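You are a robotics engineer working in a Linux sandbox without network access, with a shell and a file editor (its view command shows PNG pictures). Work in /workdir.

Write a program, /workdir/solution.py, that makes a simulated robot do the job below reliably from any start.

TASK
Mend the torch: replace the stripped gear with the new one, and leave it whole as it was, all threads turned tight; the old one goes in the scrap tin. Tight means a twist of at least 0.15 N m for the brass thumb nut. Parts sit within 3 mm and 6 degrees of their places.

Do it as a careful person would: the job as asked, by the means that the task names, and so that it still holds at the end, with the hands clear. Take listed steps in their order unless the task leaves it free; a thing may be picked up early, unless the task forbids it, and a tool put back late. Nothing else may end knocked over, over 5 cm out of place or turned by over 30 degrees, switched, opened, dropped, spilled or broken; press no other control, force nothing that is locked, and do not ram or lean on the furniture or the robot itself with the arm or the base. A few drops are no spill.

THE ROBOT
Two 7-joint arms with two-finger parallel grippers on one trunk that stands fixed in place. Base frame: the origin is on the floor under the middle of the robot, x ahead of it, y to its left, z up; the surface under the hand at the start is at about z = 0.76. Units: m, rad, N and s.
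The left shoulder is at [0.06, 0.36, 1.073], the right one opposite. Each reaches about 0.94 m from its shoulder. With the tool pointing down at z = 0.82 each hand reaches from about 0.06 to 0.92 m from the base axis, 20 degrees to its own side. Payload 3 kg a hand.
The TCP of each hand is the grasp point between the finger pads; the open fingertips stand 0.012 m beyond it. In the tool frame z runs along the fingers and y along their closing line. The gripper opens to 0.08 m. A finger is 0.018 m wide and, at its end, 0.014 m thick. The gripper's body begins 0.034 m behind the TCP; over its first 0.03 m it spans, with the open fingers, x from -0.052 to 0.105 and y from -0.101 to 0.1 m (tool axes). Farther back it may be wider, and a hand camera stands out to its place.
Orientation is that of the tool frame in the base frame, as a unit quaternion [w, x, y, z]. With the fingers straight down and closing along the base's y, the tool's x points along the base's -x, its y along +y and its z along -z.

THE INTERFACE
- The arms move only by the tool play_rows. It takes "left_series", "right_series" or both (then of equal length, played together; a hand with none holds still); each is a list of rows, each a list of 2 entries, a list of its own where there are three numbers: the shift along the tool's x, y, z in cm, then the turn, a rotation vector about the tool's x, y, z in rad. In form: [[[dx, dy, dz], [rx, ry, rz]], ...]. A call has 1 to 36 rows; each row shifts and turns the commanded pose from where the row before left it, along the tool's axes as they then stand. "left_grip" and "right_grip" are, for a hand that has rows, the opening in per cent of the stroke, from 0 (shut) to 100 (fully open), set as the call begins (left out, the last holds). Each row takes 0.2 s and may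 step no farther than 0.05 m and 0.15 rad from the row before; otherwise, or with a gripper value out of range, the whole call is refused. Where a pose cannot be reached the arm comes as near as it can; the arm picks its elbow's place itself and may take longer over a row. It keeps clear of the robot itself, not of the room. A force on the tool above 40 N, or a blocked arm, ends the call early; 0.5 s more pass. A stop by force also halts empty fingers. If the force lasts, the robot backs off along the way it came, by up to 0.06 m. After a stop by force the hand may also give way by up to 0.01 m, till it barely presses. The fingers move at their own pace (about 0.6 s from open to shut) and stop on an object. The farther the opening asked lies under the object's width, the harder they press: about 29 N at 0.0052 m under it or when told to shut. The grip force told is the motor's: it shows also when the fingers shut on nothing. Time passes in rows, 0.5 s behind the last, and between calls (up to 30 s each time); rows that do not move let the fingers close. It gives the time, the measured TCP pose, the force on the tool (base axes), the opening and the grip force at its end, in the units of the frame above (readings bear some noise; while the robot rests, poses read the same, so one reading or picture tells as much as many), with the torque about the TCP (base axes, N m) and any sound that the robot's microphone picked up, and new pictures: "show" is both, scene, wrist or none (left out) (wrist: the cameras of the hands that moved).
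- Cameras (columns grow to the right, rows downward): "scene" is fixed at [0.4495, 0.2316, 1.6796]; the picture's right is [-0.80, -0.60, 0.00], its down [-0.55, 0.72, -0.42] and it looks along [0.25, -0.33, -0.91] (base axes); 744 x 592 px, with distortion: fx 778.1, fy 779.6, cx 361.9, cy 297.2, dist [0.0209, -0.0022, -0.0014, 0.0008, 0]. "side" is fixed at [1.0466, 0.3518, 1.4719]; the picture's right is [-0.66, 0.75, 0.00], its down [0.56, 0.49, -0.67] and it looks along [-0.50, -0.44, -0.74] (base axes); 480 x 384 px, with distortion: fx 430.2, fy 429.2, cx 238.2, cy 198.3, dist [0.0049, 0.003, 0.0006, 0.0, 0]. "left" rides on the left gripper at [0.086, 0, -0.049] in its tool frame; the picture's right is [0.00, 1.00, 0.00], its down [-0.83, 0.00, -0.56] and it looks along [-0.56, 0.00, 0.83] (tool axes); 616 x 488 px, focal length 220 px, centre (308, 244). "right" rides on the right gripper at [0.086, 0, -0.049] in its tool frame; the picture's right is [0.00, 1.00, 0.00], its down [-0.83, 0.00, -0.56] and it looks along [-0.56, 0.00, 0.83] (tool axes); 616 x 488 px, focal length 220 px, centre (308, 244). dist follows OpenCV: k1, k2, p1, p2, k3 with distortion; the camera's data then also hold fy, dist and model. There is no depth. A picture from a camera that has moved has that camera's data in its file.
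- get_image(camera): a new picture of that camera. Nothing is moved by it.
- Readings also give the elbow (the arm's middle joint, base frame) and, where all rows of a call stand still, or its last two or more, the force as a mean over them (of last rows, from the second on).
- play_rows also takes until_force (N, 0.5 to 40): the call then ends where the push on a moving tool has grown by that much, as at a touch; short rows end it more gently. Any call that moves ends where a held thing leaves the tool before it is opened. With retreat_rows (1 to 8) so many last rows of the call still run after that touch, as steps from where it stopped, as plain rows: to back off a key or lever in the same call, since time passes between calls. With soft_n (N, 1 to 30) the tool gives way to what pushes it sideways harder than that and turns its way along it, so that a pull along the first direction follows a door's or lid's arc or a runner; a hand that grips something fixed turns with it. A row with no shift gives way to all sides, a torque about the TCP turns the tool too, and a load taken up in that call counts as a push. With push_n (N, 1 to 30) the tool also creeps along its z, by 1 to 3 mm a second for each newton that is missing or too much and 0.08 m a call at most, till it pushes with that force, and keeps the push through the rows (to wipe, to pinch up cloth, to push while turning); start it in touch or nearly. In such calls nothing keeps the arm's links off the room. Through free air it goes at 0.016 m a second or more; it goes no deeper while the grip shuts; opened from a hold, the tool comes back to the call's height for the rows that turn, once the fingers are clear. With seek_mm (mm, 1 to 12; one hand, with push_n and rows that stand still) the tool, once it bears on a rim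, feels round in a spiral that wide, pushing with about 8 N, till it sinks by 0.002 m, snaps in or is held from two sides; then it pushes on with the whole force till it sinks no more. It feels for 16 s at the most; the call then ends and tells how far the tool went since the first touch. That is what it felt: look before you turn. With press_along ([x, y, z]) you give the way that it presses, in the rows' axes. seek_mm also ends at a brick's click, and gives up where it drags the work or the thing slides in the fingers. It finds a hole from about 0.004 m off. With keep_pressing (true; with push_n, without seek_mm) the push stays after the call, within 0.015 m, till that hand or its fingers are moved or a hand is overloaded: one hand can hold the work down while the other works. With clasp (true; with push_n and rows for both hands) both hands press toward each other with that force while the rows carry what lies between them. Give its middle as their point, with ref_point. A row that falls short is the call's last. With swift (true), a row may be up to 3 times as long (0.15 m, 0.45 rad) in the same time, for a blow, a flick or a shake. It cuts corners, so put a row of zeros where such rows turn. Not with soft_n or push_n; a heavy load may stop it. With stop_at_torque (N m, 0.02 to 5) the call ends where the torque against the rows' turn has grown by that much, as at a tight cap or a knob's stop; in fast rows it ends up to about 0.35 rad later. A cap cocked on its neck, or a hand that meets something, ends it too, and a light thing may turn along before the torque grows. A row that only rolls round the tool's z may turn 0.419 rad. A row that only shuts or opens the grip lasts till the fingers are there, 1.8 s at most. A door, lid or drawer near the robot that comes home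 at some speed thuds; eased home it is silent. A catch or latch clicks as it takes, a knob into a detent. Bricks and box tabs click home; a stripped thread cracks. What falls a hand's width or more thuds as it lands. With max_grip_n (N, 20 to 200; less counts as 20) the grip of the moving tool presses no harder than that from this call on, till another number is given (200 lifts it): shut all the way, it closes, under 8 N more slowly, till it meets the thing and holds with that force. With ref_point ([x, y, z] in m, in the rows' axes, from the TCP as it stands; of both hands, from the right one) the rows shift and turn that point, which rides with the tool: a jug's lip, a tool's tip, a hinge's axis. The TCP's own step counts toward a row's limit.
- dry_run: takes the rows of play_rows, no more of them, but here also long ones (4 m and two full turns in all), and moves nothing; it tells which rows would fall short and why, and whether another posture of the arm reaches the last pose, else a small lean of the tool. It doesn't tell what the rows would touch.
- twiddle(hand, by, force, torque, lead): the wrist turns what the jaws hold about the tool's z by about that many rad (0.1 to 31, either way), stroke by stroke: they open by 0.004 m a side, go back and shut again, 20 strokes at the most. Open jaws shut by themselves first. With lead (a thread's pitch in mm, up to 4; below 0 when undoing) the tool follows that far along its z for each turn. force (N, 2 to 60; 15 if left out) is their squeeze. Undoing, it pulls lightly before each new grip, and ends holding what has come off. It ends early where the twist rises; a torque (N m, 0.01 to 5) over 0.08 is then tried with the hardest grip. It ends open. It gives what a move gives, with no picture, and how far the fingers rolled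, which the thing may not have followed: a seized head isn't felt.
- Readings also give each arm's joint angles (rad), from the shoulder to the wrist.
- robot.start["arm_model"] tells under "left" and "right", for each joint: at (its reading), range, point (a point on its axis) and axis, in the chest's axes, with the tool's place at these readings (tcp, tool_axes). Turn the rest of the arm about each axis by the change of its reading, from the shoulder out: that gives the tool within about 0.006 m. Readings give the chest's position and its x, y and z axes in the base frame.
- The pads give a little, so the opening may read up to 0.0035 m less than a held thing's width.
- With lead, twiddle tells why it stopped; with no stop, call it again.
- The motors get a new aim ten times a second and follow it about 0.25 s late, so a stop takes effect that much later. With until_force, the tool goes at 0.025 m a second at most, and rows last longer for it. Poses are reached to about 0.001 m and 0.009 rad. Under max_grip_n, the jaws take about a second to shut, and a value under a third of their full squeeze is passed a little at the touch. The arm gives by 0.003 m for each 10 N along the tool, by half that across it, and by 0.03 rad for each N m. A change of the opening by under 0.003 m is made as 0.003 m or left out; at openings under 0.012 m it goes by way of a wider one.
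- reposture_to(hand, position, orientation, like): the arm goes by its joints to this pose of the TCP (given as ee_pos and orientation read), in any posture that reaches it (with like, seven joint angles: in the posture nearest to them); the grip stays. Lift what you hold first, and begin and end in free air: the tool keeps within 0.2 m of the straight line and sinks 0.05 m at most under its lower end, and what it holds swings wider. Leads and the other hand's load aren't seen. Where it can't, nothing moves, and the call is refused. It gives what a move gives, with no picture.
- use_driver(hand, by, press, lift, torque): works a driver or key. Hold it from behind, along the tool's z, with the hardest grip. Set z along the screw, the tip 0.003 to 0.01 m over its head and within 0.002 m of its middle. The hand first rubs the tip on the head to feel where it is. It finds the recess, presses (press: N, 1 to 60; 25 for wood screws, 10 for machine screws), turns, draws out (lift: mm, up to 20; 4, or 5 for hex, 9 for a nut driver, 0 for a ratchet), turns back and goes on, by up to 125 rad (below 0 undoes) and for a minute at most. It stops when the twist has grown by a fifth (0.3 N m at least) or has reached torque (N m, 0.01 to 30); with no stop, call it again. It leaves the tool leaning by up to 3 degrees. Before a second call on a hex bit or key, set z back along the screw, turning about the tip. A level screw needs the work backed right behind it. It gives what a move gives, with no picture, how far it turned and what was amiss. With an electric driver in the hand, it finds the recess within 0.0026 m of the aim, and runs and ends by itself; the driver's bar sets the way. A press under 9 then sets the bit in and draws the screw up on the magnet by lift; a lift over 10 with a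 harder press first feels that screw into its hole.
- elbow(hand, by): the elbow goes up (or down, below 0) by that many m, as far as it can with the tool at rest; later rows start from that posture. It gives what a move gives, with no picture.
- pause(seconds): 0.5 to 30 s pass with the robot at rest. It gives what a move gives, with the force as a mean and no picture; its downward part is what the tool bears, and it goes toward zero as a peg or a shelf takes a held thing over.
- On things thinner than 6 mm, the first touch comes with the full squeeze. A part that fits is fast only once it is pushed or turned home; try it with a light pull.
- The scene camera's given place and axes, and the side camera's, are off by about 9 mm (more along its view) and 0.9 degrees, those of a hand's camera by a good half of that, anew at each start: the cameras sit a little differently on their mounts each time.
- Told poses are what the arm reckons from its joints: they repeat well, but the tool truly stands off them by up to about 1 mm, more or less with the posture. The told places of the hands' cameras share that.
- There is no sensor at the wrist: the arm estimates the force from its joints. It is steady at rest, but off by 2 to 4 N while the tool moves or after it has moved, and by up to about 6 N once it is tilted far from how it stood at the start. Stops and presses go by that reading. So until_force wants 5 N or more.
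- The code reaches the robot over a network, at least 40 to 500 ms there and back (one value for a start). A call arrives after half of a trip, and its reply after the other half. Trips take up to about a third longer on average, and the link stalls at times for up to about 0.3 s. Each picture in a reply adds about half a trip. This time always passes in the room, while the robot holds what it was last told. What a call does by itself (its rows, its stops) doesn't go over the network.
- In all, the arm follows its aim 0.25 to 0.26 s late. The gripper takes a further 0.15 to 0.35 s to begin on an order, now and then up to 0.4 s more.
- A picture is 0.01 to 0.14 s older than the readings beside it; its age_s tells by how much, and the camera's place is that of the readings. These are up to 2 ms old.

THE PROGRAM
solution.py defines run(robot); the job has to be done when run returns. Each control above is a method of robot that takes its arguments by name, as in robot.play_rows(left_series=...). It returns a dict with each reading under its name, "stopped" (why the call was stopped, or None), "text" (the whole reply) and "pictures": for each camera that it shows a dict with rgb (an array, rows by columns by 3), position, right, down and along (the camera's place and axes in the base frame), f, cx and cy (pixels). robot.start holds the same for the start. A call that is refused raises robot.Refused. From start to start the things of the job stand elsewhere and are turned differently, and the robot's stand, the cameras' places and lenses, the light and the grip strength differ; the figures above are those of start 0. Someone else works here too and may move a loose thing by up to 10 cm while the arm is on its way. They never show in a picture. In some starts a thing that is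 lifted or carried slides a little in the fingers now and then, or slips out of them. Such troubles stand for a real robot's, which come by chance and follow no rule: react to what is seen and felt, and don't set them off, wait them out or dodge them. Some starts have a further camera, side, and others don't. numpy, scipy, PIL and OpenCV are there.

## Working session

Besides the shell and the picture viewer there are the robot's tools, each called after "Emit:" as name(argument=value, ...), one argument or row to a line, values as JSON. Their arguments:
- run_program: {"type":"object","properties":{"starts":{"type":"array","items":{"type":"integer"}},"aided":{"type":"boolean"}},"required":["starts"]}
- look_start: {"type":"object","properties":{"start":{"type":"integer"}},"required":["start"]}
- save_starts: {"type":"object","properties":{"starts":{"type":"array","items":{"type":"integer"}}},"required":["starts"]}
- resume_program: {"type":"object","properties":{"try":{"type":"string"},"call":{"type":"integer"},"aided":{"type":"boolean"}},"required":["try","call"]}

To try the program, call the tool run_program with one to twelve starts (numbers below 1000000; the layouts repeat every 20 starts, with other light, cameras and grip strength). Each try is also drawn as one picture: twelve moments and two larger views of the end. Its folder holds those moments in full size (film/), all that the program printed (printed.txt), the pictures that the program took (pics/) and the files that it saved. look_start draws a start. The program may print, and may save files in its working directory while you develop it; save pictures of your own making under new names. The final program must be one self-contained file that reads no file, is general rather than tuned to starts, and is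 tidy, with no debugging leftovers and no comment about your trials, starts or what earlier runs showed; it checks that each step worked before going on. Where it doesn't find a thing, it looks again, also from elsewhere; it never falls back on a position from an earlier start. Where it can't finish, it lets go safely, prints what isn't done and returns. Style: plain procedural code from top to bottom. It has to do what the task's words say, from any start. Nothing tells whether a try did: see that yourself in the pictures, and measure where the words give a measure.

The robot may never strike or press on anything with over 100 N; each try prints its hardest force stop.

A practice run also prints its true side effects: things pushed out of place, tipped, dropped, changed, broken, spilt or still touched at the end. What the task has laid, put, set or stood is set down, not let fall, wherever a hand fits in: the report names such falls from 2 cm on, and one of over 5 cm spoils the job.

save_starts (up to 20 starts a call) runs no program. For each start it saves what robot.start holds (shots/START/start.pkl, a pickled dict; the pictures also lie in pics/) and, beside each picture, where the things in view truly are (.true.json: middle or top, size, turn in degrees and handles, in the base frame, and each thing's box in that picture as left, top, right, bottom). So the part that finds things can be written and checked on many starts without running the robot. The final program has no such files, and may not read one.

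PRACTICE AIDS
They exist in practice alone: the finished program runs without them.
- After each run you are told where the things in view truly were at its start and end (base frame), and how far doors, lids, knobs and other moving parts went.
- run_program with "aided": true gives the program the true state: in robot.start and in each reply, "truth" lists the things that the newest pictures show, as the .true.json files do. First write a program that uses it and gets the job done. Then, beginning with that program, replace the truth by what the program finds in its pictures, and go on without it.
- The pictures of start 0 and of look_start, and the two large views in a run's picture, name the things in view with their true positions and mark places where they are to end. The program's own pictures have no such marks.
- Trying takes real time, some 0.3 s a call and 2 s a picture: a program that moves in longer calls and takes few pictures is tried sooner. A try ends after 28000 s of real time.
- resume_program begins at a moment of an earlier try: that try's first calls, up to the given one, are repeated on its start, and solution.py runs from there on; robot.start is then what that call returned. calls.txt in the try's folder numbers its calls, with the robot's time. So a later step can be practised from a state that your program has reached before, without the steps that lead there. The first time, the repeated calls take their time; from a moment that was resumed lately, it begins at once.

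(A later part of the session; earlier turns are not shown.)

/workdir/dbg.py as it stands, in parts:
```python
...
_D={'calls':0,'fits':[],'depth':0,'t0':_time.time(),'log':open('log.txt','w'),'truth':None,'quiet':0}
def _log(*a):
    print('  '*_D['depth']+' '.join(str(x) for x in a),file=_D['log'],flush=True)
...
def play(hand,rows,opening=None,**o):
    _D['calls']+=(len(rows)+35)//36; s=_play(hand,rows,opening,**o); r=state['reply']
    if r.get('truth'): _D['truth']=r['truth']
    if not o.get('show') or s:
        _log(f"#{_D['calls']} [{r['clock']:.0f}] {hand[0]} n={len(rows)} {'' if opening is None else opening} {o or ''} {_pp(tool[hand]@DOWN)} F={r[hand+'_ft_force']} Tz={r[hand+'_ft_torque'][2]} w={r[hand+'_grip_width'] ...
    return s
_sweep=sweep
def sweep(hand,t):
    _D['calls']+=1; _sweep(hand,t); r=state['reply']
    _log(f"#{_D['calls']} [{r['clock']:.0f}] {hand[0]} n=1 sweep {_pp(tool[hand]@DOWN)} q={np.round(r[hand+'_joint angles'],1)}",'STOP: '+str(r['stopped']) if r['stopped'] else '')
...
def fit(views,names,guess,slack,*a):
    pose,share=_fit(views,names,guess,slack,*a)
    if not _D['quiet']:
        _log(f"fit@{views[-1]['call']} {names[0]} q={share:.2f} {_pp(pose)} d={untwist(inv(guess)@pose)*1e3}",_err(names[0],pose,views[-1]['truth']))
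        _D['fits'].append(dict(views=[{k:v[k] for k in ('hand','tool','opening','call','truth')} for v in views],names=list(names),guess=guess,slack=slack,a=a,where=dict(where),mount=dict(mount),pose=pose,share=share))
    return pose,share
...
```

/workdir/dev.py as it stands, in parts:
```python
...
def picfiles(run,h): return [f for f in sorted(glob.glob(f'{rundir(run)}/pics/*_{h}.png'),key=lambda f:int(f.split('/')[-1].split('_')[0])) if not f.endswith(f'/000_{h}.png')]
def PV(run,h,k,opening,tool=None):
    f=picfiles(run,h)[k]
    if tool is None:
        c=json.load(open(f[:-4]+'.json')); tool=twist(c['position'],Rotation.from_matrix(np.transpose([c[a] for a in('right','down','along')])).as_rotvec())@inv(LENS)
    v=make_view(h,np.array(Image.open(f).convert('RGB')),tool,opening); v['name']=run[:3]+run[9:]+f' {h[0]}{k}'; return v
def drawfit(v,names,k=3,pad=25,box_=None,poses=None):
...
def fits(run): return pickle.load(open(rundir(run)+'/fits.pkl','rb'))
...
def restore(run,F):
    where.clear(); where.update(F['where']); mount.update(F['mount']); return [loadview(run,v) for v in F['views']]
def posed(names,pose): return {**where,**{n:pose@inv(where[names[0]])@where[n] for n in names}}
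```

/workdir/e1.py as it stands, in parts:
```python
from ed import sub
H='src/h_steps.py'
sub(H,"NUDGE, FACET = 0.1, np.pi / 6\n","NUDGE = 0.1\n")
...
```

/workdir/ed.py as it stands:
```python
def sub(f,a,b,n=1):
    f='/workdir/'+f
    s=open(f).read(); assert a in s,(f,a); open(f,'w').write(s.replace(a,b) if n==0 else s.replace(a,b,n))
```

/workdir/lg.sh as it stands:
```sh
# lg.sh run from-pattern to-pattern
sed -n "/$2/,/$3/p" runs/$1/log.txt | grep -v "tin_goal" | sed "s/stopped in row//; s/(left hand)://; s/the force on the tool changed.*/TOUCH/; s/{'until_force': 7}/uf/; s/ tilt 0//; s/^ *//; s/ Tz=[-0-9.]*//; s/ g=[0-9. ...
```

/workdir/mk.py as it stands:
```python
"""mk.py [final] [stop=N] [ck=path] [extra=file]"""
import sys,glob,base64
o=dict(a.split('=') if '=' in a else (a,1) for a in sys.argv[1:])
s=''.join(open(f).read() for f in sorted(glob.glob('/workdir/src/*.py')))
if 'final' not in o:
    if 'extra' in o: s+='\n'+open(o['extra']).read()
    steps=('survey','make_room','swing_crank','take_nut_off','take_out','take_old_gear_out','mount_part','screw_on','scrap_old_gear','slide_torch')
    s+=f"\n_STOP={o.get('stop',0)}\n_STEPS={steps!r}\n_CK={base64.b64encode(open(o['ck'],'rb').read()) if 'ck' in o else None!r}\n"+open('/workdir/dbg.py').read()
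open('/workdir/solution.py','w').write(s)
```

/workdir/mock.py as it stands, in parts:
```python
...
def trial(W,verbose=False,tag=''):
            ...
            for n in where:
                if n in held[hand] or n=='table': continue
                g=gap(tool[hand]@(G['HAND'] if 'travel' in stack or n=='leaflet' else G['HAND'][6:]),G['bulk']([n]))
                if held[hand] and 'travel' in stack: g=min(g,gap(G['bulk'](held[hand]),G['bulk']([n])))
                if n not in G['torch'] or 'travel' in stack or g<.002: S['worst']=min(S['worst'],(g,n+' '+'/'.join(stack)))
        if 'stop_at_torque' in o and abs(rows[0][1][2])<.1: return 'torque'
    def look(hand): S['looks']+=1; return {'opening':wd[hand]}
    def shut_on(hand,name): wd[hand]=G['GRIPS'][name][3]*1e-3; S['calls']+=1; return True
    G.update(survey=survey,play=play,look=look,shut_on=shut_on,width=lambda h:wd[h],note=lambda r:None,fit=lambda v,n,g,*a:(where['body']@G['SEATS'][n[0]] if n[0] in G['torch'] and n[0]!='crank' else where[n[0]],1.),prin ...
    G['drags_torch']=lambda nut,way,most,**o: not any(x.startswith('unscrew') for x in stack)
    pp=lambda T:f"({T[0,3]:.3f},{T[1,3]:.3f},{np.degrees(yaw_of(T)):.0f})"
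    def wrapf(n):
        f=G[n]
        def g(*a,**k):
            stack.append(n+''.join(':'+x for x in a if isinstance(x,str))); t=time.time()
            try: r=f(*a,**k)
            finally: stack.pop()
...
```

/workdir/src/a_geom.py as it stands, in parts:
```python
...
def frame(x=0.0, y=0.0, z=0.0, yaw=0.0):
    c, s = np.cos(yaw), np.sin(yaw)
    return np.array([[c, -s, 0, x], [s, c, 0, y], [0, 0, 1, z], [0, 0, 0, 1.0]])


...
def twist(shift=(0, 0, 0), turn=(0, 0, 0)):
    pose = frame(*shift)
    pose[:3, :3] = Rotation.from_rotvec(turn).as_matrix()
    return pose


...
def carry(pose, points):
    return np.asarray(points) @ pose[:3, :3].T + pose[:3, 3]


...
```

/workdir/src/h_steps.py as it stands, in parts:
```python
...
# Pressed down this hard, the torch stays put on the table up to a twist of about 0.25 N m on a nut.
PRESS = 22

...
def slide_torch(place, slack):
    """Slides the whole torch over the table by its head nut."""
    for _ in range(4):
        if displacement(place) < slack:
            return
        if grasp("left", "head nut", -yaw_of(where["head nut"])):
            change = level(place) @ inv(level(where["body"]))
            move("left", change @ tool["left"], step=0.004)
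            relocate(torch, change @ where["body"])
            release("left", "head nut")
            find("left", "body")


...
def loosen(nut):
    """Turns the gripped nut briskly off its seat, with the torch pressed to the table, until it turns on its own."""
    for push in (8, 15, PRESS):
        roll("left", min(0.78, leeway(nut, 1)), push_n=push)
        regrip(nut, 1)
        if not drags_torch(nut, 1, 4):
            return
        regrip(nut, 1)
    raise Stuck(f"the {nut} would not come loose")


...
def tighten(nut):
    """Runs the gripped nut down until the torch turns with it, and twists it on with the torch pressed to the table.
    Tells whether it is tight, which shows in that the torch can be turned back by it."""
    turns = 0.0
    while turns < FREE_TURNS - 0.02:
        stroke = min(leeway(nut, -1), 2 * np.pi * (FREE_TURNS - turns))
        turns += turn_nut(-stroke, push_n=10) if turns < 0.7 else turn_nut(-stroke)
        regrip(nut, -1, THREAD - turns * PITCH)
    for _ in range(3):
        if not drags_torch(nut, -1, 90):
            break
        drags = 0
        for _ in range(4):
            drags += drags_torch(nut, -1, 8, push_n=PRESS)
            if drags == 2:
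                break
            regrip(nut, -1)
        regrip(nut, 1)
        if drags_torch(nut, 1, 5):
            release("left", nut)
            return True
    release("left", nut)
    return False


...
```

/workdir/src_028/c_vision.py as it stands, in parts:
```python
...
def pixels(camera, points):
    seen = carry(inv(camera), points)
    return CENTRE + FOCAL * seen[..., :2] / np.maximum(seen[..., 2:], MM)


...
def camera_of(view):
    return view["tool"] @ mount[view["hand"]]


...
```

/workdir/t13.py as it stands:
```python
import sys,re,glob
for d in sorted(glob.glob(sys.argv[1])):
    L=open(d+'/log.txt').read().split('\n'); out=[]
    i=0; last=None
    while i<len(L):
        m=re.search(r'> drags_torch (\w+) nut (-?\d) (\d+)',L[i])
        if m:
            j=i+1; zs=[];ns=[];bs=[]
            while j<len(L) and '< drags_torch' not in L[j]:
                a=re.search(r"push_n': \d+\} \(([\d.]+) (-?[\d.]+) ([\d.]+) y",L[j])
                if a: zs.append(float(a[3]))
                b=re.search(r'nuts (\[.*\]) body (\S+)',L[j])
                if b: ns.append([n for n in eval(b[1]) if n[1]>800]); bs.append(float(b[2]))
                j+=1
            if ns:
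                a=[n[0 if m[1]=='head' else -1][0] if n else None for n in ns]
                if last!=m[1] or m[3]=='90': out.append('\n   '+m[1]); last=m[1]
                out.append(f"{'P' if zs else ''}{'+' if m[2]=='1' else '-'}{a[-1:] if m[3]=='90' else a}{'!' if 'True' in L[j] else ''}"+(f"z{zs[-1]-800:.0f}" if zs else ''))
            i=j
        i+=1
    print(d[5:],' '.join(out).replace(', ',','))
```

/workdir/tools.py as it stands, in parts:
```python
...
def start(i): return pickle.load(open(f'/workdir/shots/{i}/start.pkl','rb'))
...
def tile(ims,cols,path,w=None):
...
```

```bash
cd /workdir && python3 t13.py 'runs/034_*' | cut -c1-200; bash lg.sh 034_start62 "> bring_near" "< bring_near" 130 | grep -v "^fit"; python3 - <<'E'
from ed import sub
sub('mock.py',"    G.update(survey=survey,","    G.update(sweep=lambda h,t:G['set_tool'](h,t),survey=survey,")
E
python3 mk.py
```

```text
034_start62 
   head -[334]! P-[331,328,325,325,325,323,318,315]z25 P-[315,315,315,313,312]!z25 P-[311,311,311,311,311,311]!z25 +[310]! 
   tail -[251]! P-[247,245,243]!z25 P-[243,243,243,243,239,235,233,232]z25 P-[232,232,231,231,231,231,231,230]z25 P-[230,229,229,229,229,229,229,228]z25 +[228,227]!
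> bring_near bridge (736.0 52.4 759.2 y0.1)
> free_spot left bridge (736.0 52.4 759.2 y0.1) 0.0000 0.1000 []
< free_spot [0.0098, (713.4 19.2 760.0 y0.0)] 0s
> grasp left bridge 0.0000 0.1000
#249 [511] l n=6 0.019 (734.2 52.7 830.6 y0.3) F=[-1.6, -1.6, 0.4] w=0.0191 
#251 [513] l n=3 (735.0 54.2 811.9 y-0.1) F=[1.0, -1.1, -0.7] w=0.0191 
#252 [516] l n=8 uf (734.4 53.2 781.2 y-0.1) F=[1.6, -1.2, 1.7] w=0.0191 
#253 [517] l n=1 0 g36 (734.4 53.1 781.4 y-0.1) F=[1.5, -1.4, 1.8] w=0.011 
< grasp True 6s
> lift left bridge
#254 [518] l n=5 (734.3 53.3 800.9 y-0.1) F=[0.8, -0.1, -1.1] w=0.011 
look@255 held bridge err [-0.3 -0.5 -0.5] 0.0 w=0.011
< lift True 3s
> set_down left bridge (713.4 19.2 760.0 y0.0)
#256 [521] l n=4 (712.2 19.4 811.0 y-0.1) F=[2.3, 0.9, -0.6] w=0.011 
look@257 held bridge err [-0.1 -0.9 -0.4] 0.1 w=0.011
#258 [525] l n=8 uf (713.9 19.8 781.3 y-0.1) F=[-0.7, -1.5, 0.4] w=0.011 STOP: 8 TOUCH
#259 [526] l n=1 0.019 (713.9 19.8 781.3 y-0.1) F=[-0.9, -1.5, 0.1] w=0.0191 
#260 [528] l n=5 (713.2 20.1 832.0 y-0.1) F=[1.8, -0.3, 0.3] w=0.0191 
< set_down True 9s
< bring_near True 18s
```

```bash
cd /workdir && grep -h -o "sound[^]]*" runs/0[23]*_start*/log.txt | sort | uniq -c | head; python3 - <<'E'
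from ed import sub
sub('src/h_steps.py','PRESS = 22','PRESS = 20')
sub('src/h_steps.py','(8, 15, PRESS)','(8, 15, 22)')
sub('src/h_steps.py','''        for _ in range(4):
            drags +=''','''        for _ in range(3):
            drags +=''')
E
python3 mk.py; OMP_NUM_THREADS=1 timeout 500 python3 mock.py 1 2 2>&1 | cut -c1-300
```

```text
1 shift[-36.   9.]-0deg 39 r:new gear(0.728,-0.049,-120)9/3s [right new gear -0.1] 4.6 l:tail nut(0.713,-0.089,60)3 4.6 l:head nut(0.850,0.391,-60)6 l:cover(0.805,0.331,-30)10 l:bridge(0.745,0.451,-90)10 l:old gear(0.820,0.451,-90)10 l:old gear(0.728,-0.049,30)8 [right old gear -0.7] TIN r 11 Done. 
     gap 4 crank grasp:left:cover; reach -1 scrap_old_gear/grasp:right:old gear/travel:right/travel:left; calls 364 looks 120 rows 2559 top 0.114 33s
2 shift[0. 0.]-0deg 37 4.6 l:tail nut(0.594,-0.020,60)9 4.6 l:head nut(0.580,0.380,60)8 l:cover(0.640,0.360,-120)8 l:bridge(0.624,0.020,-120)10 TIN l 20 Done. 
     gap 4 leaflet grasp:left:new gear; reach 38 set_down:left:tail nut; calls 320 looks 107 rows 2015 top 0.092 11s
```

```bash
cd /workdir && python3 - <<'E'
import pickle
s=pickle.load(open('/workdir/shots/0/start.pkl','rb')); print(s['text'][:1500])
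E
grep -rl -i "thud\|click\|crack" runs/*/printed.txt runs/*/log.txt runs/*/calls.txt 2>/dev/null | head; tail -3 runs/031_start60/calls.txt | cut -c1-300
```

```text
clock: 0.0
left_ee_pos: [0.5829, 0.26, 1.0566]
left_orientation: [0.0, 0.0, 1.0, 0.0]
left_ft_force: [0.0, 0.1, 0.0]
left_ft_torque: [0.0, 0.0, 0.0]
left_grip_width: 0.08
left_grasp_force: 0.1
left_joint angles: [0.143, -0.03, 0.045, 2.143, 0.002, 1.028, 0.188]
left_elbow: [0.1319, 0.3459, 1.391]
right_ee_pos: [0.5738, -0.1793, 1.0964]
right_orientation: [0.0, -0.001, 1.0, 0.0]
right_ft_force: [-0.8, 0.1, 0.0]
right_ft_torque: [-0.02, -0.1, -0.01]
right_grip_width: 0.08
right_grasp_force: 0.0
right_joint angles: [0.262, -0.028, 0.075, 2.035, 0.002, 1.134, 0.335]
right_elbow: [0.1299, -0.3349, 1.3909]
chest position: [0.0002, 0.0001, 1.073]
chest axes: [[1.0, 0.0004, 0.0], [-0.0004, 1.0, 0.0], [0.0, 0.0, 1.0]]
176 450.1 s play_rows
177 451.3 s play_rows
178 452.8 s play_rows
```

```bash
cd /workdir && python3 - <<'E'
from ed import sub
sub('dbg.py',"""    if r.get('truth'): _D['truth']=r['truth']
""","""    if r.get('truth'): _D['truth']=r['truth']
    _x=[l[:200] for l in r['text'].split('\\n') if l and not l.startswith(('clock','left_','right_','chest','stopped','truth'))]+[k for k in r if not k.startswith(('clock','left_','right_','chest','stopped','truth','text','pictures'))]
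    for l in _x:
        _k=''.join(c for c in l if not c.isdigit())[:40]; _D.setdefault('seen',{}); _D['seen'][_k]=_D['seen'].get(_k,0)+1
        if _D['seen'][_k]<4: _log('EXTRA',_D['calls'],l)
""")
E
python3 mk.py
```

```text
(no output)
```

Emit:
run_program(
  starts=[71,72,73,74,75,76,77,78,79,80,81,82],
)

```text
start 71: the program ran to its end; ended at 1354 s after 702 calls; force stops 0; side effects: none; picture: runs/035_start71/film.png
truly, at the start (base frame, m): torch body middle [0.666, 0.153, 0.792], turned -68.0 degrees; new gear middle [0.694, -0.015, 0.769], turned -123.0 degrees; torch cover middle [0.677, 0.128, 0.798], turned -68.0 degrees; brass thumb nut middle [0.654, 0.183, 0.818], turned -68.0 degrees; brass thumb nut middle [0.707, 0.055, 0.818], turned -68.0 degrees; torch crank middle [0.692, 0.09, 0.842], turned -68.0 degrees; scrap top [0.729, -0.18, 0.764], turned -56.0 degrees; scrap tin middle [0.729, -0.18, 0.771], turned -56.0 degrees
truly, at the end (base frame, m): torch body middle [0.666, 0.153, 0.792], turned -70.0 degrees; new gear middle [0.672, 0.137, 0.781], turned -138.0 degrees; torch cover middle [0.675, 0.127, 0.798], turned -69.0 degrees; brass thumb nut middle [0.654, 0.184, 0.818], turned 164.0 degrees; brass thumb nut middle [0.703, 0.053, 0.818], turned 176.0 degrees; torch crank middle [0.69, 0.088, 0.842], turned -70.0 degrees; stripped gear middle [0.724, -0.181, 0.773], turned -2.0 degrees; scrap top [0.729, -0.18, 0.764], turned -56.0 degrees
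truly, parts that move: dial turns from 0 (shut) to 355 (open) degrees: 0 at the start, 0 to 0 on the way, 0 at the end
Done.

start 72: the program ran to its end; ended at 1450 s after 696 calls; force stops 0; side effects: none; picture: runs/035_start72/film.png
truly, at the start (base frame, m): torch body middle [0.694, 0.122, 0.792], turned -108.0 degrees; new gear middle [0.764, -0.094, 0.769], turned 109.0 degrees; torch cover middle [0.686, 0.096, 0.798], turned -108.0 degrees; brass thumb nut middle [0.704, 0.153, 0.818], turned -108.0 degrees; brass thumb nut middle [0.661, 0.02, 0.818], turned -108.0 degrees; torch crank middle [0.673, 0.056, 0.842], turned -108.0 degrees; scrap top [0.679, -0.134, 0.764], turned 102.0 degrees; scrap tin middle [0.679, -0.134, 0.771], turned 102.0 degrees; leaflet middle [0.879, 0.014, 0.905], turned -92.0 degrees
truly, at the end (base frame, m): torch body middle [0.694, 0.12, 0.792], turned -107.0 degrees; new gear middle [0.689, 0.104, 0.781], turned 5.0 degrees; torch cover middle [0.685, 0.094, 0.798], turned -107.0 degrees; brass thumb nut middle [0.703, 0.151, 0.818], turned -102.0 degrees; brass thumb nut middle [0.662, 0.018, 0.818], turned -41.0 degrees; torch crank middle [0.673, 0.054, 0.842], turned -108.0 degrees; stripped gear middle [0.675, -0.132, 0.773], turned -48.0 degrees; scrap top [0.679, -0.134, 0.764], turned 102.0 degrees
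truly, parts that move: table spoon drawer slides from 0 (shut) to 160 (open) mm: 0 at the start, 0 to 0 on the way, 0 at the end; dial turns from 0 (shut) to 355 (open) degrees: 0 at the start, 0 to 0 on the way, 0 at the end
Done.

start 73: the program ran to its end; ended at 1178 s after 705 calls; force stops 0; side effects: none; picture: runs/035_start73/film.png
truly, at the start (base frame, m): torch body middle [0.636, 0.167, 0.792], turned -105.0 degrees; new gear middle [0.69, -0.068, 0.769], turned -95.0 degrees; torch cover middle [0.628, 0.141, 0.798], turned -105.0 degrees; brass thumb nut middle [0.644, 0.198, 0.818], turned -105.0 degrees; brass thumb nut middle [0.607, 0.064, 0.818], turned -105.0 degrees; torch crank middle [0.617, 0.1, 0.842], turned -105.0 degrees; scrap top [0.619, -0.167, 0.764], turned 101.0 degrees; scrap tin middle [0.619, -0.167, 0.771], turned 101.0 degrees; leaflet middle [0.835, 0.141, 0.905], turned -93.0 degrees; dial middle [0.87, 0.42, 0.808], turned to 0.0 degrees (shut 0.0, open 355.0); pepper mill middle [0.97, -0.15, 0.85], turned 90.0 degrees; kitchen timer middle [0.87, 0.42, 0.777], turned -110.0 degrees
truly, at the end (base frame, m): torch body middle [0.637, 0.168, 0.792], turned -107.0 degrees; new gear middle [0.632, 0.151, 0.781], turned 143.0 degrees; torch cover middle [0.628, 0.142, 0.798], turned -107.0 degrees; brass thumb nut middle [0.646, 0.199, 0.818], turned 163.0 degrees; brass thumb nut middle [0.606, 0.066, 0.818], turned 129.0 degrees; torch crank middle [0.617, 0.102, 0.842], turned -107.0 degrees; stripped gear middle [0.616, -0.163, 0.773], turned -45.0 degrees; scrap top [0.619, -0.167, 0.764], turned 101.0 degrees; scrap tin middle [0.619, -0.167, 0.771], turned 101.0 degrees
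truly, parts that move: dial turns from 0 (shut) to 355 (open) degrees: 0 at the start, 0 to 0 on the way, 0 at the end
Done.

start 74: the program ran to its end; ended at 1147 s after 662 calls; force stops 0; side effects: none; picture: runs/035_start74/film.png
truly, at the start (base frame, m): torch body middle [0.776, 0.265, 0.792], turned -91.0 degrees; new gear middle [0.813, 0.1, 0.769], turned -51.0 degrees; torch cover middle [0.775, 0.238, 0.798], turned -91.0 degrees; brass thumb nut middle [0.776, 0.298, 0.818], turned -91.0 degrees; brass thumb nut middle [0.774, 0.159, 0.818], turned -91.0 degrees; torch crank middle [0.775, 0.196, 0.842], turned -91.0 degrees; scrap top [0.878, -0.039, 0.764], turned 10.0 degrees
truly, at the end (base frame, m): torch body middle [0.775, 0.266, 0.792], turned -90.0 degrees; new gear middle [0.775, 0.249, 0.781], turned 144.0 degrees; torch cover middle [0.775, 0.239, 0.798], turned -90.0 degrees; brass thumb nut middle [0.776, 0.299, 0.818], turned -67.0 degrees; brass thumb nut middle [0.775, 0.16, 0.818], turned -110.0 degrees; torch crank middle [0.775, 0.197, 0.842], turned -90.0 degrees; stripped gear middle [0.872, -0.042, 0.773], turned -1.0 degrees; scrap top [0.878, -0.039, 0.764], turned 10.0 degrees
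truly, parts that move: dial turns from 0 (shut) to 355 (open) degrees: 0 at the start, 0 to 0 on the way, 0 at the end; table spoon drawer slides from 0 (shut) to 160 (open) mm: 0 at the start, 0 to 0 on the way, 0 at the end
Done.

start 75: the program ran to its end; ended at 635 s after 251 calls; force stops 0; side effects: none; picture: runs/035_start75/film.png
truly, at the start (base frame, m): torch body middle [0.791, 0.158, 0.792], turned -95.0 degrees; new gear middle [0.704, 0.106, 0.769], turned 151.0 degrees; torch cover middle [0.789, 0.131, 0.798], turned -95.0 degrees; brass thumb nut middle [0.794, 0.191, 0.818], turned -95.0 degrees; brass thumb nut middle [0.782, 0.052, 0.818], turned -95.0 degrees; torch crank middle [0.785, 0.089, 0.842], turned -95.0 degrees; scrap top [0.842, -0.078, 0.764], turned 18.0 degrees; scrap tin middle [0.842, -0.078, 0.771], turned 18.0 degrees; leaflet middle [0.94, 0.203, 0.905], turned -92.0 degrees
truly, at the end (base frame, m): torch body middle [0.766, 0.16, 0.792], turned -88.0 degrees; new gear middle [0.678, 0.099, 0.769], turned 158.0 degrees; torch cover middle [0.767, 0.133, 0.798], turned -88.0 degrees; brass thumb nut middle [0.664, 0.26, 0.767], turned 93.0 degrees; brass thumb nut middle [0.663, 0.201, 0.767], turned 96.0 degrees; torch crank middle [0.783, 0.108, 0.842], turned 6.0 degrees; scrap top [0.842, -0.078, 0.764], turned 18.0 degrees
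truly, parts that move: dial turns from 0 (shut) to 355 (open) degrees: 0 at the start, 0 to 0 on the way, 0 at the end
Not done: the cover is nowhere to be seen

start 76: the program ran to its end; ended at 1230 s after 726 calls; force stops 0; side effects: none; picture: runs/035_start76/film.png
truly, at the start (base frame, m): torch body middle [0.782, 0.15, 0.792], turned -103.0 degrees; new gear middle [0.793, -0.051, 0.769], turned 42.0 degrees; torch cover middle [0.776, 0.124, 0.798], turned -103.0 degrees; brass thumb nut middle [0.789, 0.182, 0.818], turned -103.0 degrees; brass thumb nut middle [0.758, 0.047, 0.818], turned -103.0 degrees; torch crank middle [0.766, 0.083, 0.842], turned -103.0 degrees; scrap top [0.809, -0.158, 0.764], turned -171.0 degrees; scrap tin middle [0.809, -0.158, 0.771], turned -171.0 degrees
truly, at the end (base frame, m): torch body middle [0.783, 0.151, 0.792], turned -103.0 degrees; new gear middle [0.779, 0.134, 0.781], turned -36.0 degrees; torch cover middle [0.777, 0.124, 0.798], turned -103.0 degrees; brass thumb nut middle [0.79, 0.183, 0.818], turned 141.0 degrees; brass thumb nut middle [0.758, 0.047, 0.818], turned 140.0 degrees; torch crank middle [0.767, 0.084, 0.842], turned -103.0 degrees; stripped gear middle [0.805, -0.158, 0.773], turned -90.0 degrees; scrap top [0.809, -0.158, 0.764], turned -171.0 degrees
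truly, parts that move: dial turns from 0 (shut) to 355 (open) degrees: 0 at the start, 0 to 0 on the way, 0 at the end
Done.

start 77: the program ran to its end; ended at 1379 s after 738 calls; force stops 0; side effects: none; picture: runs/035_start77/film.png
truly, at the start (base frame, m): torch body middle [0.601, 0.15, 0.792], turned -87.0 degrees; new gear middle [0.75, -0.086, 0.769], turned -98.0 degrees; torch cover middle [0.602, 0.123, 0.798], turned -87.0 degrees; brass thumb nut middle [0.599, 0.182, 0.818], turned -87.0 degrees; brass thumb nut middle [0.607, 0.044, 0.818], turned -87.0 degrees; torch crank middle [0.605, 0.081, 0.842], turned -87.0 degrees; scrap top [0.733, -0.188, 0.764], turned -105.0 degrees; leaflet middle [0.739, 0.21, 0.905], turned -92.0 degrees; scrap tin middle [0.733, -0.188, 0.771], turned -105.0 degrees; pepper mill middle [0.97, -0.15, 0.85], turned 90.0 degrees; sugar bowl lid middle [0.98, -0.35, 0.836], turned 90.0 degrees
truly, at the end (base frame, m): torch body middle [0.602, 0.151, 0.792], turned -85.0 degrees; new gear middle [0.603, 0.134, 0.781], turned 118.0 degrees; torch cover middle [0.604, 0.125, 0.798], turned -84.0 degrees; brass thumb nut middle [0.599, 0.184, 0.818], turned 178.0 degrees; brass thumb nut middle [0.612, 0.045, 0.818], turned -76.0 degrees; torch crank middle [0.608, 0.083, 0.842], turned -84.0 degrees; stripped gear middle [0.726, -0.19, 0.773], turned -119.0 degrees; scrap top [0.733, -0.188, 0.764], turned -105.0 degrees; leaflet middle [0.739, 0.21, 0.905], turned -92.0 degrees
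truly, parts that move: dial turns from 0 (shut) to 355 (open) degrees: 0 at the start, 0 to 0 on the way, 0 at the end
Done.

start 78: the program ran to its end; ended at 1251 s after 691 calls; force stops 0; side effects: none; picture: runs/035_start78/film.png
truly, at the start (base frame, m): torch body middle [0.756, 0.085, 0.792], turned -114.0 degrees; new gear middle [0.755, -0.131, 0.769], turned -90.0 degrees; torch cover middle [0.745, 0.06, 0.798], turned -114.0 degrees; brass thumb nut middle [0.77, 0.115, 0.818], turned -114.0 degrees; brass thumb nut middle [0.713, -0.012, 0.818], turned -114.0 degrees; torch crank middle [0.728, 0.022, 0.842], turned -114.0 degrees; scrap top [0.846, -0.28, 0.764], turned 162.0 degrees; scrap tin middle [0.846, -0.28, 0.771], turned 162.0 degrees; dial middle [0.97, 0.32, 0.808], turned to 0.0 degrees (shut 0.0, open 355.0)
truly, at the end (base frame, m): torch body middle [0.756, 0.085, 0.792], turned -114.0 degrees; new gear middle [0.749, 0.069, 0.781], turned 120.0 degrees; torch cover middle [0.745, 0.06, 0.798], turned -114.0 degrees; brass thumb nut middle [0.77, 0.115, 0.818], turned -146.0 degrees; brass thumb nut middle [0.712, -0.012, 0.818], turned 164.0 degrees; torch crank middle [0.728, 0.022, 0.842], turned -114.0 degrees; stripped gear middle [0.84, -0.28, 0.773], turned -21.0 degrees; scrap top [0.846, -0.28, 0.764], turned 162.0 degrees
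truly, parts that move: dial turns from 0 (shut) to 355 (open) degrees: 0 at the start, 0 to 0 on the way, 0 at the end
Done.

start 79: the program ran to its end; ended at 1203 s after 659 calls; force stops 0; side effects: none; picture: runs/035_start79/film.png
truly, at the start (base frame, m): torch body middle [0.807, 0.296, 0.792], turned -96.0 degrees; new gear middle [0.769, -0.047, 0.769], turned 42.0 degrees; torch cover middle [0.804, 0.269, 0.798], turned -96.0 degrees; brass thumb nut middle [0.811, 0.328, 0.818], turned -96.0 degrees; brass thumb nut middle [0.796, 0.19, 0.818], turned -96.0 degrees; torch crank middle [0.8, 0.227, 0.842], turned -96.0 degrees; scrap top [0.811, 0.09, 0.764], turned 111.0 degrees; scrap tin middle [0.811, 0.09, 0.771], turned 111.0 degrees; leaflet middle [0.96, 0.1, 0.905], turned -93.0 degrees
truly, at the end (base frame, m): torch body middle [0.807, 0.297, 0.792], turned -96.0 degrees; new gear middle [0.806, 0.279, 0.781], turned 51.0 degrees; torch cover middle [0.805, 0.269, 0.798], turned -96.0 degrees; brass thumb nut middle [0.811, 0.329, 0.818], turned 144.0 degrees; brass thumb nut middle [0.796, 0.191, 0.818], turned -53.0 degrees; torch crank middle [0.801, 0.228, 0.842], turned -96.0 degrees; stripped gear middle [0.807, 0.091, 0.773], turned -30.0 degrees; scrap top [0.811, 0.09, 0.764], turned 111.0 degrees
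truly, parts that move: dial turns from 0 (shut) to 355 (open) degrees: 0 at the start, 0 to 0 on the way, 0 at the end
Done.

start 80: the program ran to its end; ended at 1399 s after 721 calls; force stops 0; side effects: none; picture: runs/035_start80/film.png
truly, at the start (base frame, m): torch body middle [0.712, 0.036, 0.792], turned -77.0 degrees; new gear middle [0.607, 0.001, 0.769], turned -3.0 degrees; torch cover middle [0.719, 0.01, 0.798], turned -77.0 degrees; brass thumb nut middle [0.705, 0.068, 0.818], turned -77.0 degrees; brass thumb nut middle [0.737, -0.068, 0.818], turned -77.0 degrees; torch crank middle [0.728, -0.031, 0.842], turned -77.0 degrees; scrap top [0.673, -0.212, 0.764], turned -117.0 degrees; scrap tin middle [0.673, -0.212, 0.771], turned -117.0 degrees; leaflet middle [0.883, 0.051, 0.905], turned -93.0 degrees
truly, at the end (base frame, m): torch body middle [0.711, 0.037, 0.792], turned -77.0 degrees; new gear middle [0.715, 0.02, 0.781], turned 99.0 degrees; torch cover middle [0.718, 0.011, 0.798], turned -77.0 degrees; brass thumb nut middle [0.704, 0.068, 0.818], turned -98.0 degrees; brass thumb nut middle [0.735, -0.067, 0.818], turned -102.0 degrees; torch crank middle [0.727, -0.031, 0.842], turned -77.0 degrees; stripped gear middle [0.667, -0.213, 0.773], turned 19.0 degrees; scrap top [0.672, -0.212, 0.764], turned -117.0 degrees; scrap tin middle [0.672, -0.212, 0.771], turned -117.0 degrees
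truly, parts that move: dial turns from 0 (shut) to 355 (open) degrees: 0 at the start, 0 to 0 on the way, 0 at the end
Done.

start 81: the program ran to its end; ended at 1147 s after 535 calls; force stops 0; side effects: none; picture: runs/035_start81/film.png
truly, at the start (base frame, m): torch body middle [0.812, 0.137, 0.792], turned -92.0 degrees; new gear middle [0.822, -0.119, 0.769], turned -92.0 degrees; torch cover middle [0.811, 0.11, 0.798], turned -92.0 degrees; brass thumb nut middle [0.813, 0.169, 0.818], turned -92.0 degrees; brass thumb nut middle [0.808, 0.03, 0.818], turned -92.0 degrees; torch crank middle [0.809, 0.068, 0.842], turned -92.0 degrees; scrap top [0.926, -0.14, 0.764], turned 49.0 degrees
truly, at the end (base frame, m): torch body middle [0.8, 0.154, 0.792], turned -104.0 degrees; new gear middle [0.796, 0.137, 0.781], turned 92.0 degrees; torch cover middle [0.794, 0.127, 0.798], turned -104.0 degrees; brass thumb nut middle [0.808, 0.185, 0.818], turned -43.0 degrees; brass thumb nut middle [0.698, -0.069, 0.772], turned -162.0 degrees; torch crank middle [0.803, 0.099, 0.842], turned -7.0 degrees; stripped gear middle [0.835, 0.429, 0.769], turned -70.0 degrees; scrap top [0.926, -0.14, 0.764], turned 49.0 degrees; scrap tin middle [0.926, -0.14, 0.771], turned 49.0 degrees; leaflet middle [0.991, 0.146, 0.905], turned -90.0 degrees
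truly, parts that move: dial turns from 0 (shut) to 355 (open) degrees: 0 at the start, 0 to 0 on the way, 0 at the end; table spoon drawer slides from 0 (shut) to 160 (open) mm: 0 at the start, 0 to 0 on the way, 0 at the end
Not done: the tail nut is nowhere to be seen

start 82: the program ran to its end; ended at 1134 s after 681 calls; force stops 0; side effects: none; picture: runs/035_start82/film.png
truly, at the start (base frame, m): torch body middle [0.648, 0.189, 0.792], turned -119.0 degrees; new gear middle [0.723, 0.025, 0.769], turned -107.0 degrees; torch cover middle [0.635, 0.165, 0.798], turned -119.0 degrees; brass thumb nut middle [0.664, 0.218, 0.818], turned -119.0 degrees; brass thumb nut middle [0.597, 0.095, 0.818], turned -119.0 degrees; torch crank middle [0.615, 0.128, 0.842], turned -119.0 degrees; scrap top [0.683, -0.077, 0.764], turned -73.0 degrees; scrap tin middle [0.683, -0.077, 0.771], turned -73.0 degrees
truly, at the end (base frame, m): torch body middle [0.649, 0.19, 0.792], turned -117.0 degrees; new gear middle [0.641, 0.174, 0.781], turned 133.0 degrees; torch cover middle [0.637, 0.165, 0.798], turned -117.0 degrees; brass thumb nut middle [0.664, 0.219, 0.818], turned 146.0 degrees; brass thumb nut middle [0.601, 0.094, 0.818], turned 107.0 degrees; torch crank middle [0.618, 0.128, 0.842], turned -116.0 degrees; stripped gear middle [0.68, -0.075, 0.773], turned -16.0 degrees; scrap top [0.683, -0.077, 0.764], turned -73.0 degrees
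truly, parts that move: dial turns from 0 (shut) to 355 (open) degrees: 0 at the start, 0 to 0 on the way, 0 at the end
Done.
```

```bash
cd /workdir; grep -h EXTRA runs/035_*/log.txt | sed 's/^ *EXTRA [0-9]*//' | cut -c1-110 | sort | uniq -c | sort -rn | head -12; grep -c "left the tool" runs/035_*/log.txt | tr '\n' ' '; bash lg.sh 035_start75 "> take_out cover" "ZZZ" 150 | head -70
```

```text
     16  left joints allow a turn about the tool's z of: [3.84, -1.92]
     12  right joints allow a turn about the tool's z of
     12  left joints allow a turn about the tool's z of
     11  right joints allow a turn about the tool's z of: [3.142, -4.189]
      8  left joints allow a turn about the tool's z of: [3.84, -2.094]
      6  right joints allow a turn about the tool's z of: [1.92, -3.665]
      5  right joints allow a turn about the tool's z of: [1.92, -3.84]
      1  right joints allow a turn about the tool's z of: [2.269, -4.189]
      1  right joints allow a turn about the tool's z of: [1.92, -4.363]
      1  left hand out of reach, approached as far as the arm can: row 8 (row 8: the arm is stretched; short by 0.016 
      1  left hand out of reach, approached as far as the arm can: row 12 (row 12: the arm is stretched; short by 0.02
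      1  left hand out of reach, approached as far as the arm can
runs/035_start71/log.txt:0 runs/035_start72/log.txt:0 runs/035_start73/log.txt:1 runs/035_start74/log.txt:0 runs/035_start75/log.txt:2 runs/035_start76/log.txt:0 runs/035_start77/log.txt:1 runs/035_start78/log.txt:0 runs/035_start79/log.txt:0 runs/035_start80/log.txt:0 runs/035_start81/log.txt:2 runs/035_start82/log.txt:0 > take_out cover
> park cover (766.7 132.9 759.9 y-88.2) [arr, arr, arr]
> pick cover
> grasp left cover
#224 [521] l n=15 0.028 (766.7 136.4 875.6 y-88.2) F=[-0.1, 0.4, 0.7] w=0.028 q=[ 0.3 0.8 -0. 1.3 0. 1. -1.2] 
fit@225 body q=0.90 (767.8 132.2 760.1 y-88.1) d=[ 0.7 1.1 0.1 0.9 -6.8 0.3] 
fit@225 body q=0.91 (767.8 132.2 760.1 y-88.1) d=[ 0.7 1.1 0.1 0.7 -6.9 0.2] 
#226 [524] l n=3 (767.7 136.2 856.8 y-88.1) F=[-0.3, -1.0, 0.5] w=0.028 
#227 [527] l n=8 uf (767.8 137.2 826.2 y-88.2) F=[-2.3, -1.9, 1.4] w=0.028 
#228 [529] l n=1 0 g36 (768.2 136.9 827.0 y-88.4) F=[-1.1, -1.9, 3.2] w=0.0134 
< grasp True 9s
> lift left cover
#229 [531] l n=13 (768.2 137.5 867.3 y-88.3) F=[-0.7, -1.1, -0.1] w=0.0048 q=[ 0.3 0.8 -0. 1.3 0. 1. -1.2] STOP: 9 the held thing left the tool; the c
look@230 held cover w=0.0
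#231 [534] l n=1 0.028 (768.2 137.5 867.2 y-88.3) F=[-0.7, -2.4, -0.9] w=0.028 
> search_fallen left [cover, crank]
#232 [535] l n=2 (767.8 137.6 896.3 y-88.3) F=[0.0, 0.7, 0.0] w=0.028 
#234 [538] l n=4 (697.9 137.5 917.3 y-88.3) F=[-1.1, -2.0, -1.4] w=0.028 
< search_fallen [(770.1 89.5 772.5 y-87.8), 0.3590] 18s
#236 [557] l n=16 (663.2 132.6 999.7 y0.2) F=[0.4, -1.1, 0.3] w=0.028 q=[ 0.5 0.4 -0.2 1.8 0.1 1. 0.3] 
> search [view] [cover, crank]
< search [(853.2 45.6 760.2 y-46.6), 0.2727] 7s
#238 [568] l n=6 (633.3 232.6 1000.0 y0.1) F=[-0.6, -0.8, 0.4] w=0.028 
> search [view] [cover, crank]
< search [(840.3 64.4 759.9 y179.1), 0.3636] 7s
#240 [579] l n=10 (633.2 32.6 1000.4 y0.1) F=[0.4, -0.6, 0.1] w=0.028 q=[ 0.6 0.4 -0.1 1.7 0.1 1. 0.5] 
> search [view] [cover, crank]
< search [(830.5 178.5 759.8 y13.5), 0.2720] 8s
#242 [591] l n=14 (635.1 353.2 999.6 y0.0) F=[0.3, -0.9, -0.7] w=0.028 q=[ 0.3 0.2 -0.3 2.1 0.1 0.9 -0. ] 
> search [view] [cover, crank]
< search [(840.0 59.2 759.6 y-179.4), 0.3725] 8s
#244 [604] l n=18 (631.5 -87.6 999.1 y-0.3) F=[0.2, 0.1, 1.0] w=0.028 q=[ 0.7 0.6 -0.1 1.3 0.1 1.2 0.6] 
> search [view] [cover, crank]
< search [(828.1 229.9 759.9 y-133.2), 0.2273] 8s
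#246 [616] l n=10 (703.7 132.9 1000.6 y-0.3) F=[0.3, -1.2, 0.9] w=0.028 q=[ 0.5 0.5 -0.2 1.6 0.1 1.1 0.3] 
> search [view] [cover, crank]
< search [(627.0 92.9 760.3 y179.8), 0.1852] 9s
#248 [628] l n=1 0.036000000000000004 (703.7 132.8 1000.6 y0.2) F=[0.2, -1.4, 1.5] w=0.0361 
#249 [632] l n=16 (451.6 451.4 1032.2 y-0.3) F=[-1.2, -0.2, 1.5] w=0.0361 q=[ 0.2 -0.4 -0.4 2.6 -0.2 1. -0.1] 
#250 [633] r n=1 0.038 (449.8 -450.1 1029.8 y0.0) F=[-0.1, 0.7, -2.1] w=0.0381 
#251 [635] r n=4 (449.8 -450.1 1029.8 y0.0) F=[-0.1, 0.7, -2.0] w=0.0381 
```

```bash
cd /workdir && bash lg.sh 035_start81 "> screw_on tail" "ZZZ" 150 | head -60; grep -n "left the tool\|turn_over" runs/035_start81/log.txt | cut -c1-120
```

```text
> screw_on tail nut
> pick tail nut
> bring_near tail nut (712.8 -93.1 757.4 y60.1)
> free_spot left tail nut (712.8 -93.1 757.4 y60.1) 1.8326 -0.1000 []
< free_spot [0.0074, (712.8 -72.1 760.0 y90.0)] 0s
> grasp left tail nut 1.8326 -0.1000
#506 [992] l n=31 0.032 (711.6 -92.7 826.3 y165.3) F=[-0.8, 0.9, 0.1] w=0.032 q=[ 0.3 1.1 0.5 1. -0.6 1. -2.6] 
fit@507 tail nut q=0.91 (711.8 -95.3 760.0 y60.1) d=[-2.4 -0.2 0. 0.1 0.1 0. ] 
fit@507 tail nut q=0.91 (711.8 -95.3 760.0 y60.1) d=[-2.4 -0.2 0. 0.1 0.1 0. ] 
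fit@507 tail nut q=0.35 (711.1 -94.2 774.0 y60.1 T180) d=[-1.8 -1. -0. 0. 0. -0. ] 
fit@507 tail nut q=0.44 (709.9 -94.6 774.0 y60.1 T180) d=[-2.8 -1.8 -0. 0.1 -0. 0. ] 
#508 [995] l n=3 (711.3 -95.3 808.2 y164.9) F=[-1.2, -1.3, -0.5] w=0.032 
#509 [997] l n=8 uf (710.1 -94.6 778.3 y165.4) F=[-1.0, -0.4, -0.7] w=0.032 
#510 [999] l n=1 0 g36 (710.3 -94.3 778.4 y165.4) F=[-0.9, -0.6, -0.7] w=0.024 
< grasp True 9s
> lift left tail nut
#511 [1000] l n=5 (710.2 -94.4 798.0 y165.4) F=[-1.4, -1.7, -2.5] w=0.024 
look@512 held tail nut w=0.024
fit@512 tail nut q=0.52 (711.5 -95.6 779.0 y60.1) d=[ 0. -0. -0.4 0.3 2.7 -0. ] 
< lift True 3s
> set_down left tail nut (712.8 -72.1 760.0 y90.0)
#513 [1003] l n=7 (710.9 -73.3 809.5 y-167.2) F=[0.1, -2.7, 0.2] w=0.0 STOP: 6 the held thing left the tool; the commanded pose is now the measured on
look@514 held tail nut w=0.0
#515 [1006] l n=1 0.032 (710.9 -73.5 809.4 y-167.4) F=[-0.4, -3.2, 0.2] w=0.032 
> search_fallen left [tail nut]
#516 [1007] l n=2 (711.1 -72.8 839.5 y-167.4) F=[-0.5, -2.0, -1.1] w=0.032 
#518 [1010] l n=4 (641.4 -73.3 859.6 y-167.3) F=[-0.8, -1.9, -0.3] w=0.032 
< search_fallen [(696.8 -76.9 768.4 y86.2 T59), 0.4908] 25s
#520 [1039] l n=29 (713.6 -73.3 999.3 y0.2) F=[-1.8, -0.1, -0.3] w=0.032 q=[ 0.5 0.9 0.1 0.8 -0.1 1.4 0.6] 
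> search [view] [tail nut]
< search [(835.1 -44.6 774.0 y-0.0 T180), 0.4783] 12s
#522 [1053] l n=6 (682.8 26.5 1000.1 y0.2) F=[-1.9, -1.7, -2.1] w=0.032 
> search [view] [tail nut]
< search [(708.2 -75.3 760.0 y0.0), 0.5200] 12s
EXTRA 524 left hand out of reach, approached as far as the arm can: row 8 (row 8: the arm is stretched; short by 0.016 m and 0.0 rad)
EXTRA 524 left hand out of reach, approached as far as the arm can
#524 [1071] l n=10 (681.3 -134.6 999.4 y-0.2) F=[0.3, -0.7, -1.2] w=0.032 q=[ 0.6 1.1 0.1 0.6 -0.1 1.5 0.7] ['left hand out of reach, approached as fa
> search [view] [tail nut]
< search [(840.7 -104.5 774.0 y-0.0 T180), 0.5500] 11s
#526 [1089] l n=12 (683.5 147.3 1000.8 y-0.1) F=[-0.3, -1.6, -1.9] w=0.032 q=[ 0.3 0.4 0. 1.7 -0. 1. 0.3] 
> search [view] [tail nut]
< search [(699.3 -69.2 760.0 y-0.0), 0.5238] 11s
EXTRA 528 left hand out of reach, approached as far as the arm can: row 12 (row 12: the arm is stretched; short by 0.023 m and 0.0 rad)
#528 [1108] l n=18 (682.7 -132.8 999.7 y0.0) F=[0.8, -1.7, -0.7] w=0.032 q=[ 0.6 1.1 0.1 0.5 -0.1 1.5 0.7] ['left hand out of reach, approached as far
> search [view] [tail nut]
< search [(840.7 -133.1 774.0 y-0.0 T180), 0.5500] 11s
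#530 [1123] l n=6 (690.0 -124.4 999.2 y0.0) F=[0.2, -1.2, -2.6] w=0.032 ['left hand out of reach, approached as far as the arm can: row 2 (row 2: the 
> search [view] [tail nut]
< search [(697.5 -64.4 774.0 y-0.0 T180), 0.5556] 13s
#532 [1138] l n=1 0.04 (690.2 -124.1 999.9 y0.0) F=[0.7, -1.6, -1.3] w=0.04 
#533 [1144] l n=25 (689.2 -123.7 1006.5 y0.0) F=[-1.3, -2.8, -0.9] w=0.04 q=[ 0.6 1.1 0.1 0.4 -0.1 1.6 0.7] ['left hand out of reach, approached as fa
#534 [1145] r n=1 0.032299999999999995 (449.8 -450.0 1029.9 y0.1) F=[0.6, -2.6, -1.2] w=0.0323 
#535 [1147] r n=4 (449.8 -450.0 1029.9 y0.1) F=[0.6, -2.5, -1.3] w=0.0323 
443:      #247 [540] l n=22   (835.1 426.6 835.8 y-90.0) F=[-2.2, -0.1, -0.3] Tz=-0.03 w=0.0 g=3.9 q=[-0.1  1.1  0.1  1.
890:        #513 [1003] l n=7   (710.9 -73.3 809.5 y-167.2) F=[0.1, -2.7, 0.2] Tz=-0.06 w=0.0 g=25.5 STOP: stopped in ro
```

```bash
cd /workdir && cat > t22.py <<'E'
from dev import *
run='035_start81'
F=[F for F in fits(run) if F['views'][-1]['call']==512][0]
restore(run,F)
n=len(picfiles(run,'left'))
V=[PV(run,'left',k,.032) for k in range(n-8,n)]
RIM=twist((0,0,.012),(0,np.pi/2,0))@frame(z=-.009)
ims=[]
for v in V:
    r=[]
    for y in range(12):
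        g=frame(.698,-.069,.76,y*np.pi/6)@RIM
        p,s=fit([v],['tail nut'],g,[.001,.03,.03,.5,.01,.001],(10,6,3,2))
        r.append((s,y,p))
    r.sort(key=lambda x:-x[0]); s,y,p=r[0]
    print(v['tool'][:3,3],[(round(a,2),b) for a,b,_ in r[:5]],p[:3,2],carry(p,[0,0,.007]))
    u=pixels(camera_of(v),np.array([.698,-.069,.772])).astype(int)
    ims.append(cv2.resize(drawfit(v,['tail nut'],k=5,box_=(max(u[0]-35,0),max(u[1]-35,0),u[0]+35,u[1]+35),poses=posed(['tail nut'],p)),(320,320)))
tile(ims,4,'v/a.png')
E
OMP_NUM_THREADS=1 python3 t22.py
```

```text
[ 0.71 -0.07  0.84] [(np.float64(0.67), 3), (np.float64(0.6), 4), (np.float64(0.52), 9), (np.float64(0.51), 5), (np.float64(0.5), 11)] [-0.15  0.99  0.  ] [ 0.7  -0.07  0.77]
[ 0.64 -0.07  0.86] [(np.float64(0.5), 8), (np.float64(0.49), 2), (np.float64(0.37), 1), (np.float64(0.33), 6), (np.float64(0.32), 0)] [-0.43 -0.9  -0.  ] [ 0.7  -0.07  0.77]
[ 0.71 -0.07  1.  ] [(np.float64(0.67), 5), (np.float64(0.42), 6), (np.float64(0.41), 8), (np.float64(0.4), 7), (np.float64(0.23), 0)] [-0.71  0.71  0.  ] [ 0.7  -0.07  0.77]
[0.68 0.03 1.  ] [(np.float64(0.82), 9), (np.float64(0.79), 10), (np.float64(0.75), 3), (np.float64(0.75), 4), (np.float64(0.71), 11)] [ 0.33 -0.94 -0.  ] [ 0.7  -0.07  0.77]
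[ 0.68 -0.13  1.  ] [(np.float64(0.77), 8), (np.float64(0.74), 1), (np.float64(0.73), 2), (np.float64(0.58), 9), (np.float64(0.55), 3)] [-0.24 -0.97  0.  ] [ 0.7  -0.06  0.77]
[0.68 0.15 1.  ] [(np.float64(0.71), 2), (np.float64(0.62), 4), (np.float64(0.61), 5), (np.float64(0.57), 3), (np.float64(0.5), 9)] [-0.13  0.99 -0.  ] [ 0.7  -0.08  0.77]
[ 0.68 -0.13  1.  ] [(np.float64(0.72), 1), (np.float64(0.63), 0), (np.float64(0.59), 3), (np.float64(0.57), 8), (np.float64(0.55), 2)] [ 0.34  0.94 -0.  ] [ 0.7  -0.07  0.77]
[ 0.69 -0.12  1.  ] [(np.float64(0.8), 9), (np.float64(0.65), 7), (np.float64(0.62), 1), (np.float64(0.59), 2), (np.float64(0.59), 0)] [-0.18 -0.98 -0.  ] [ 0.7  -0.06  0.77]
```

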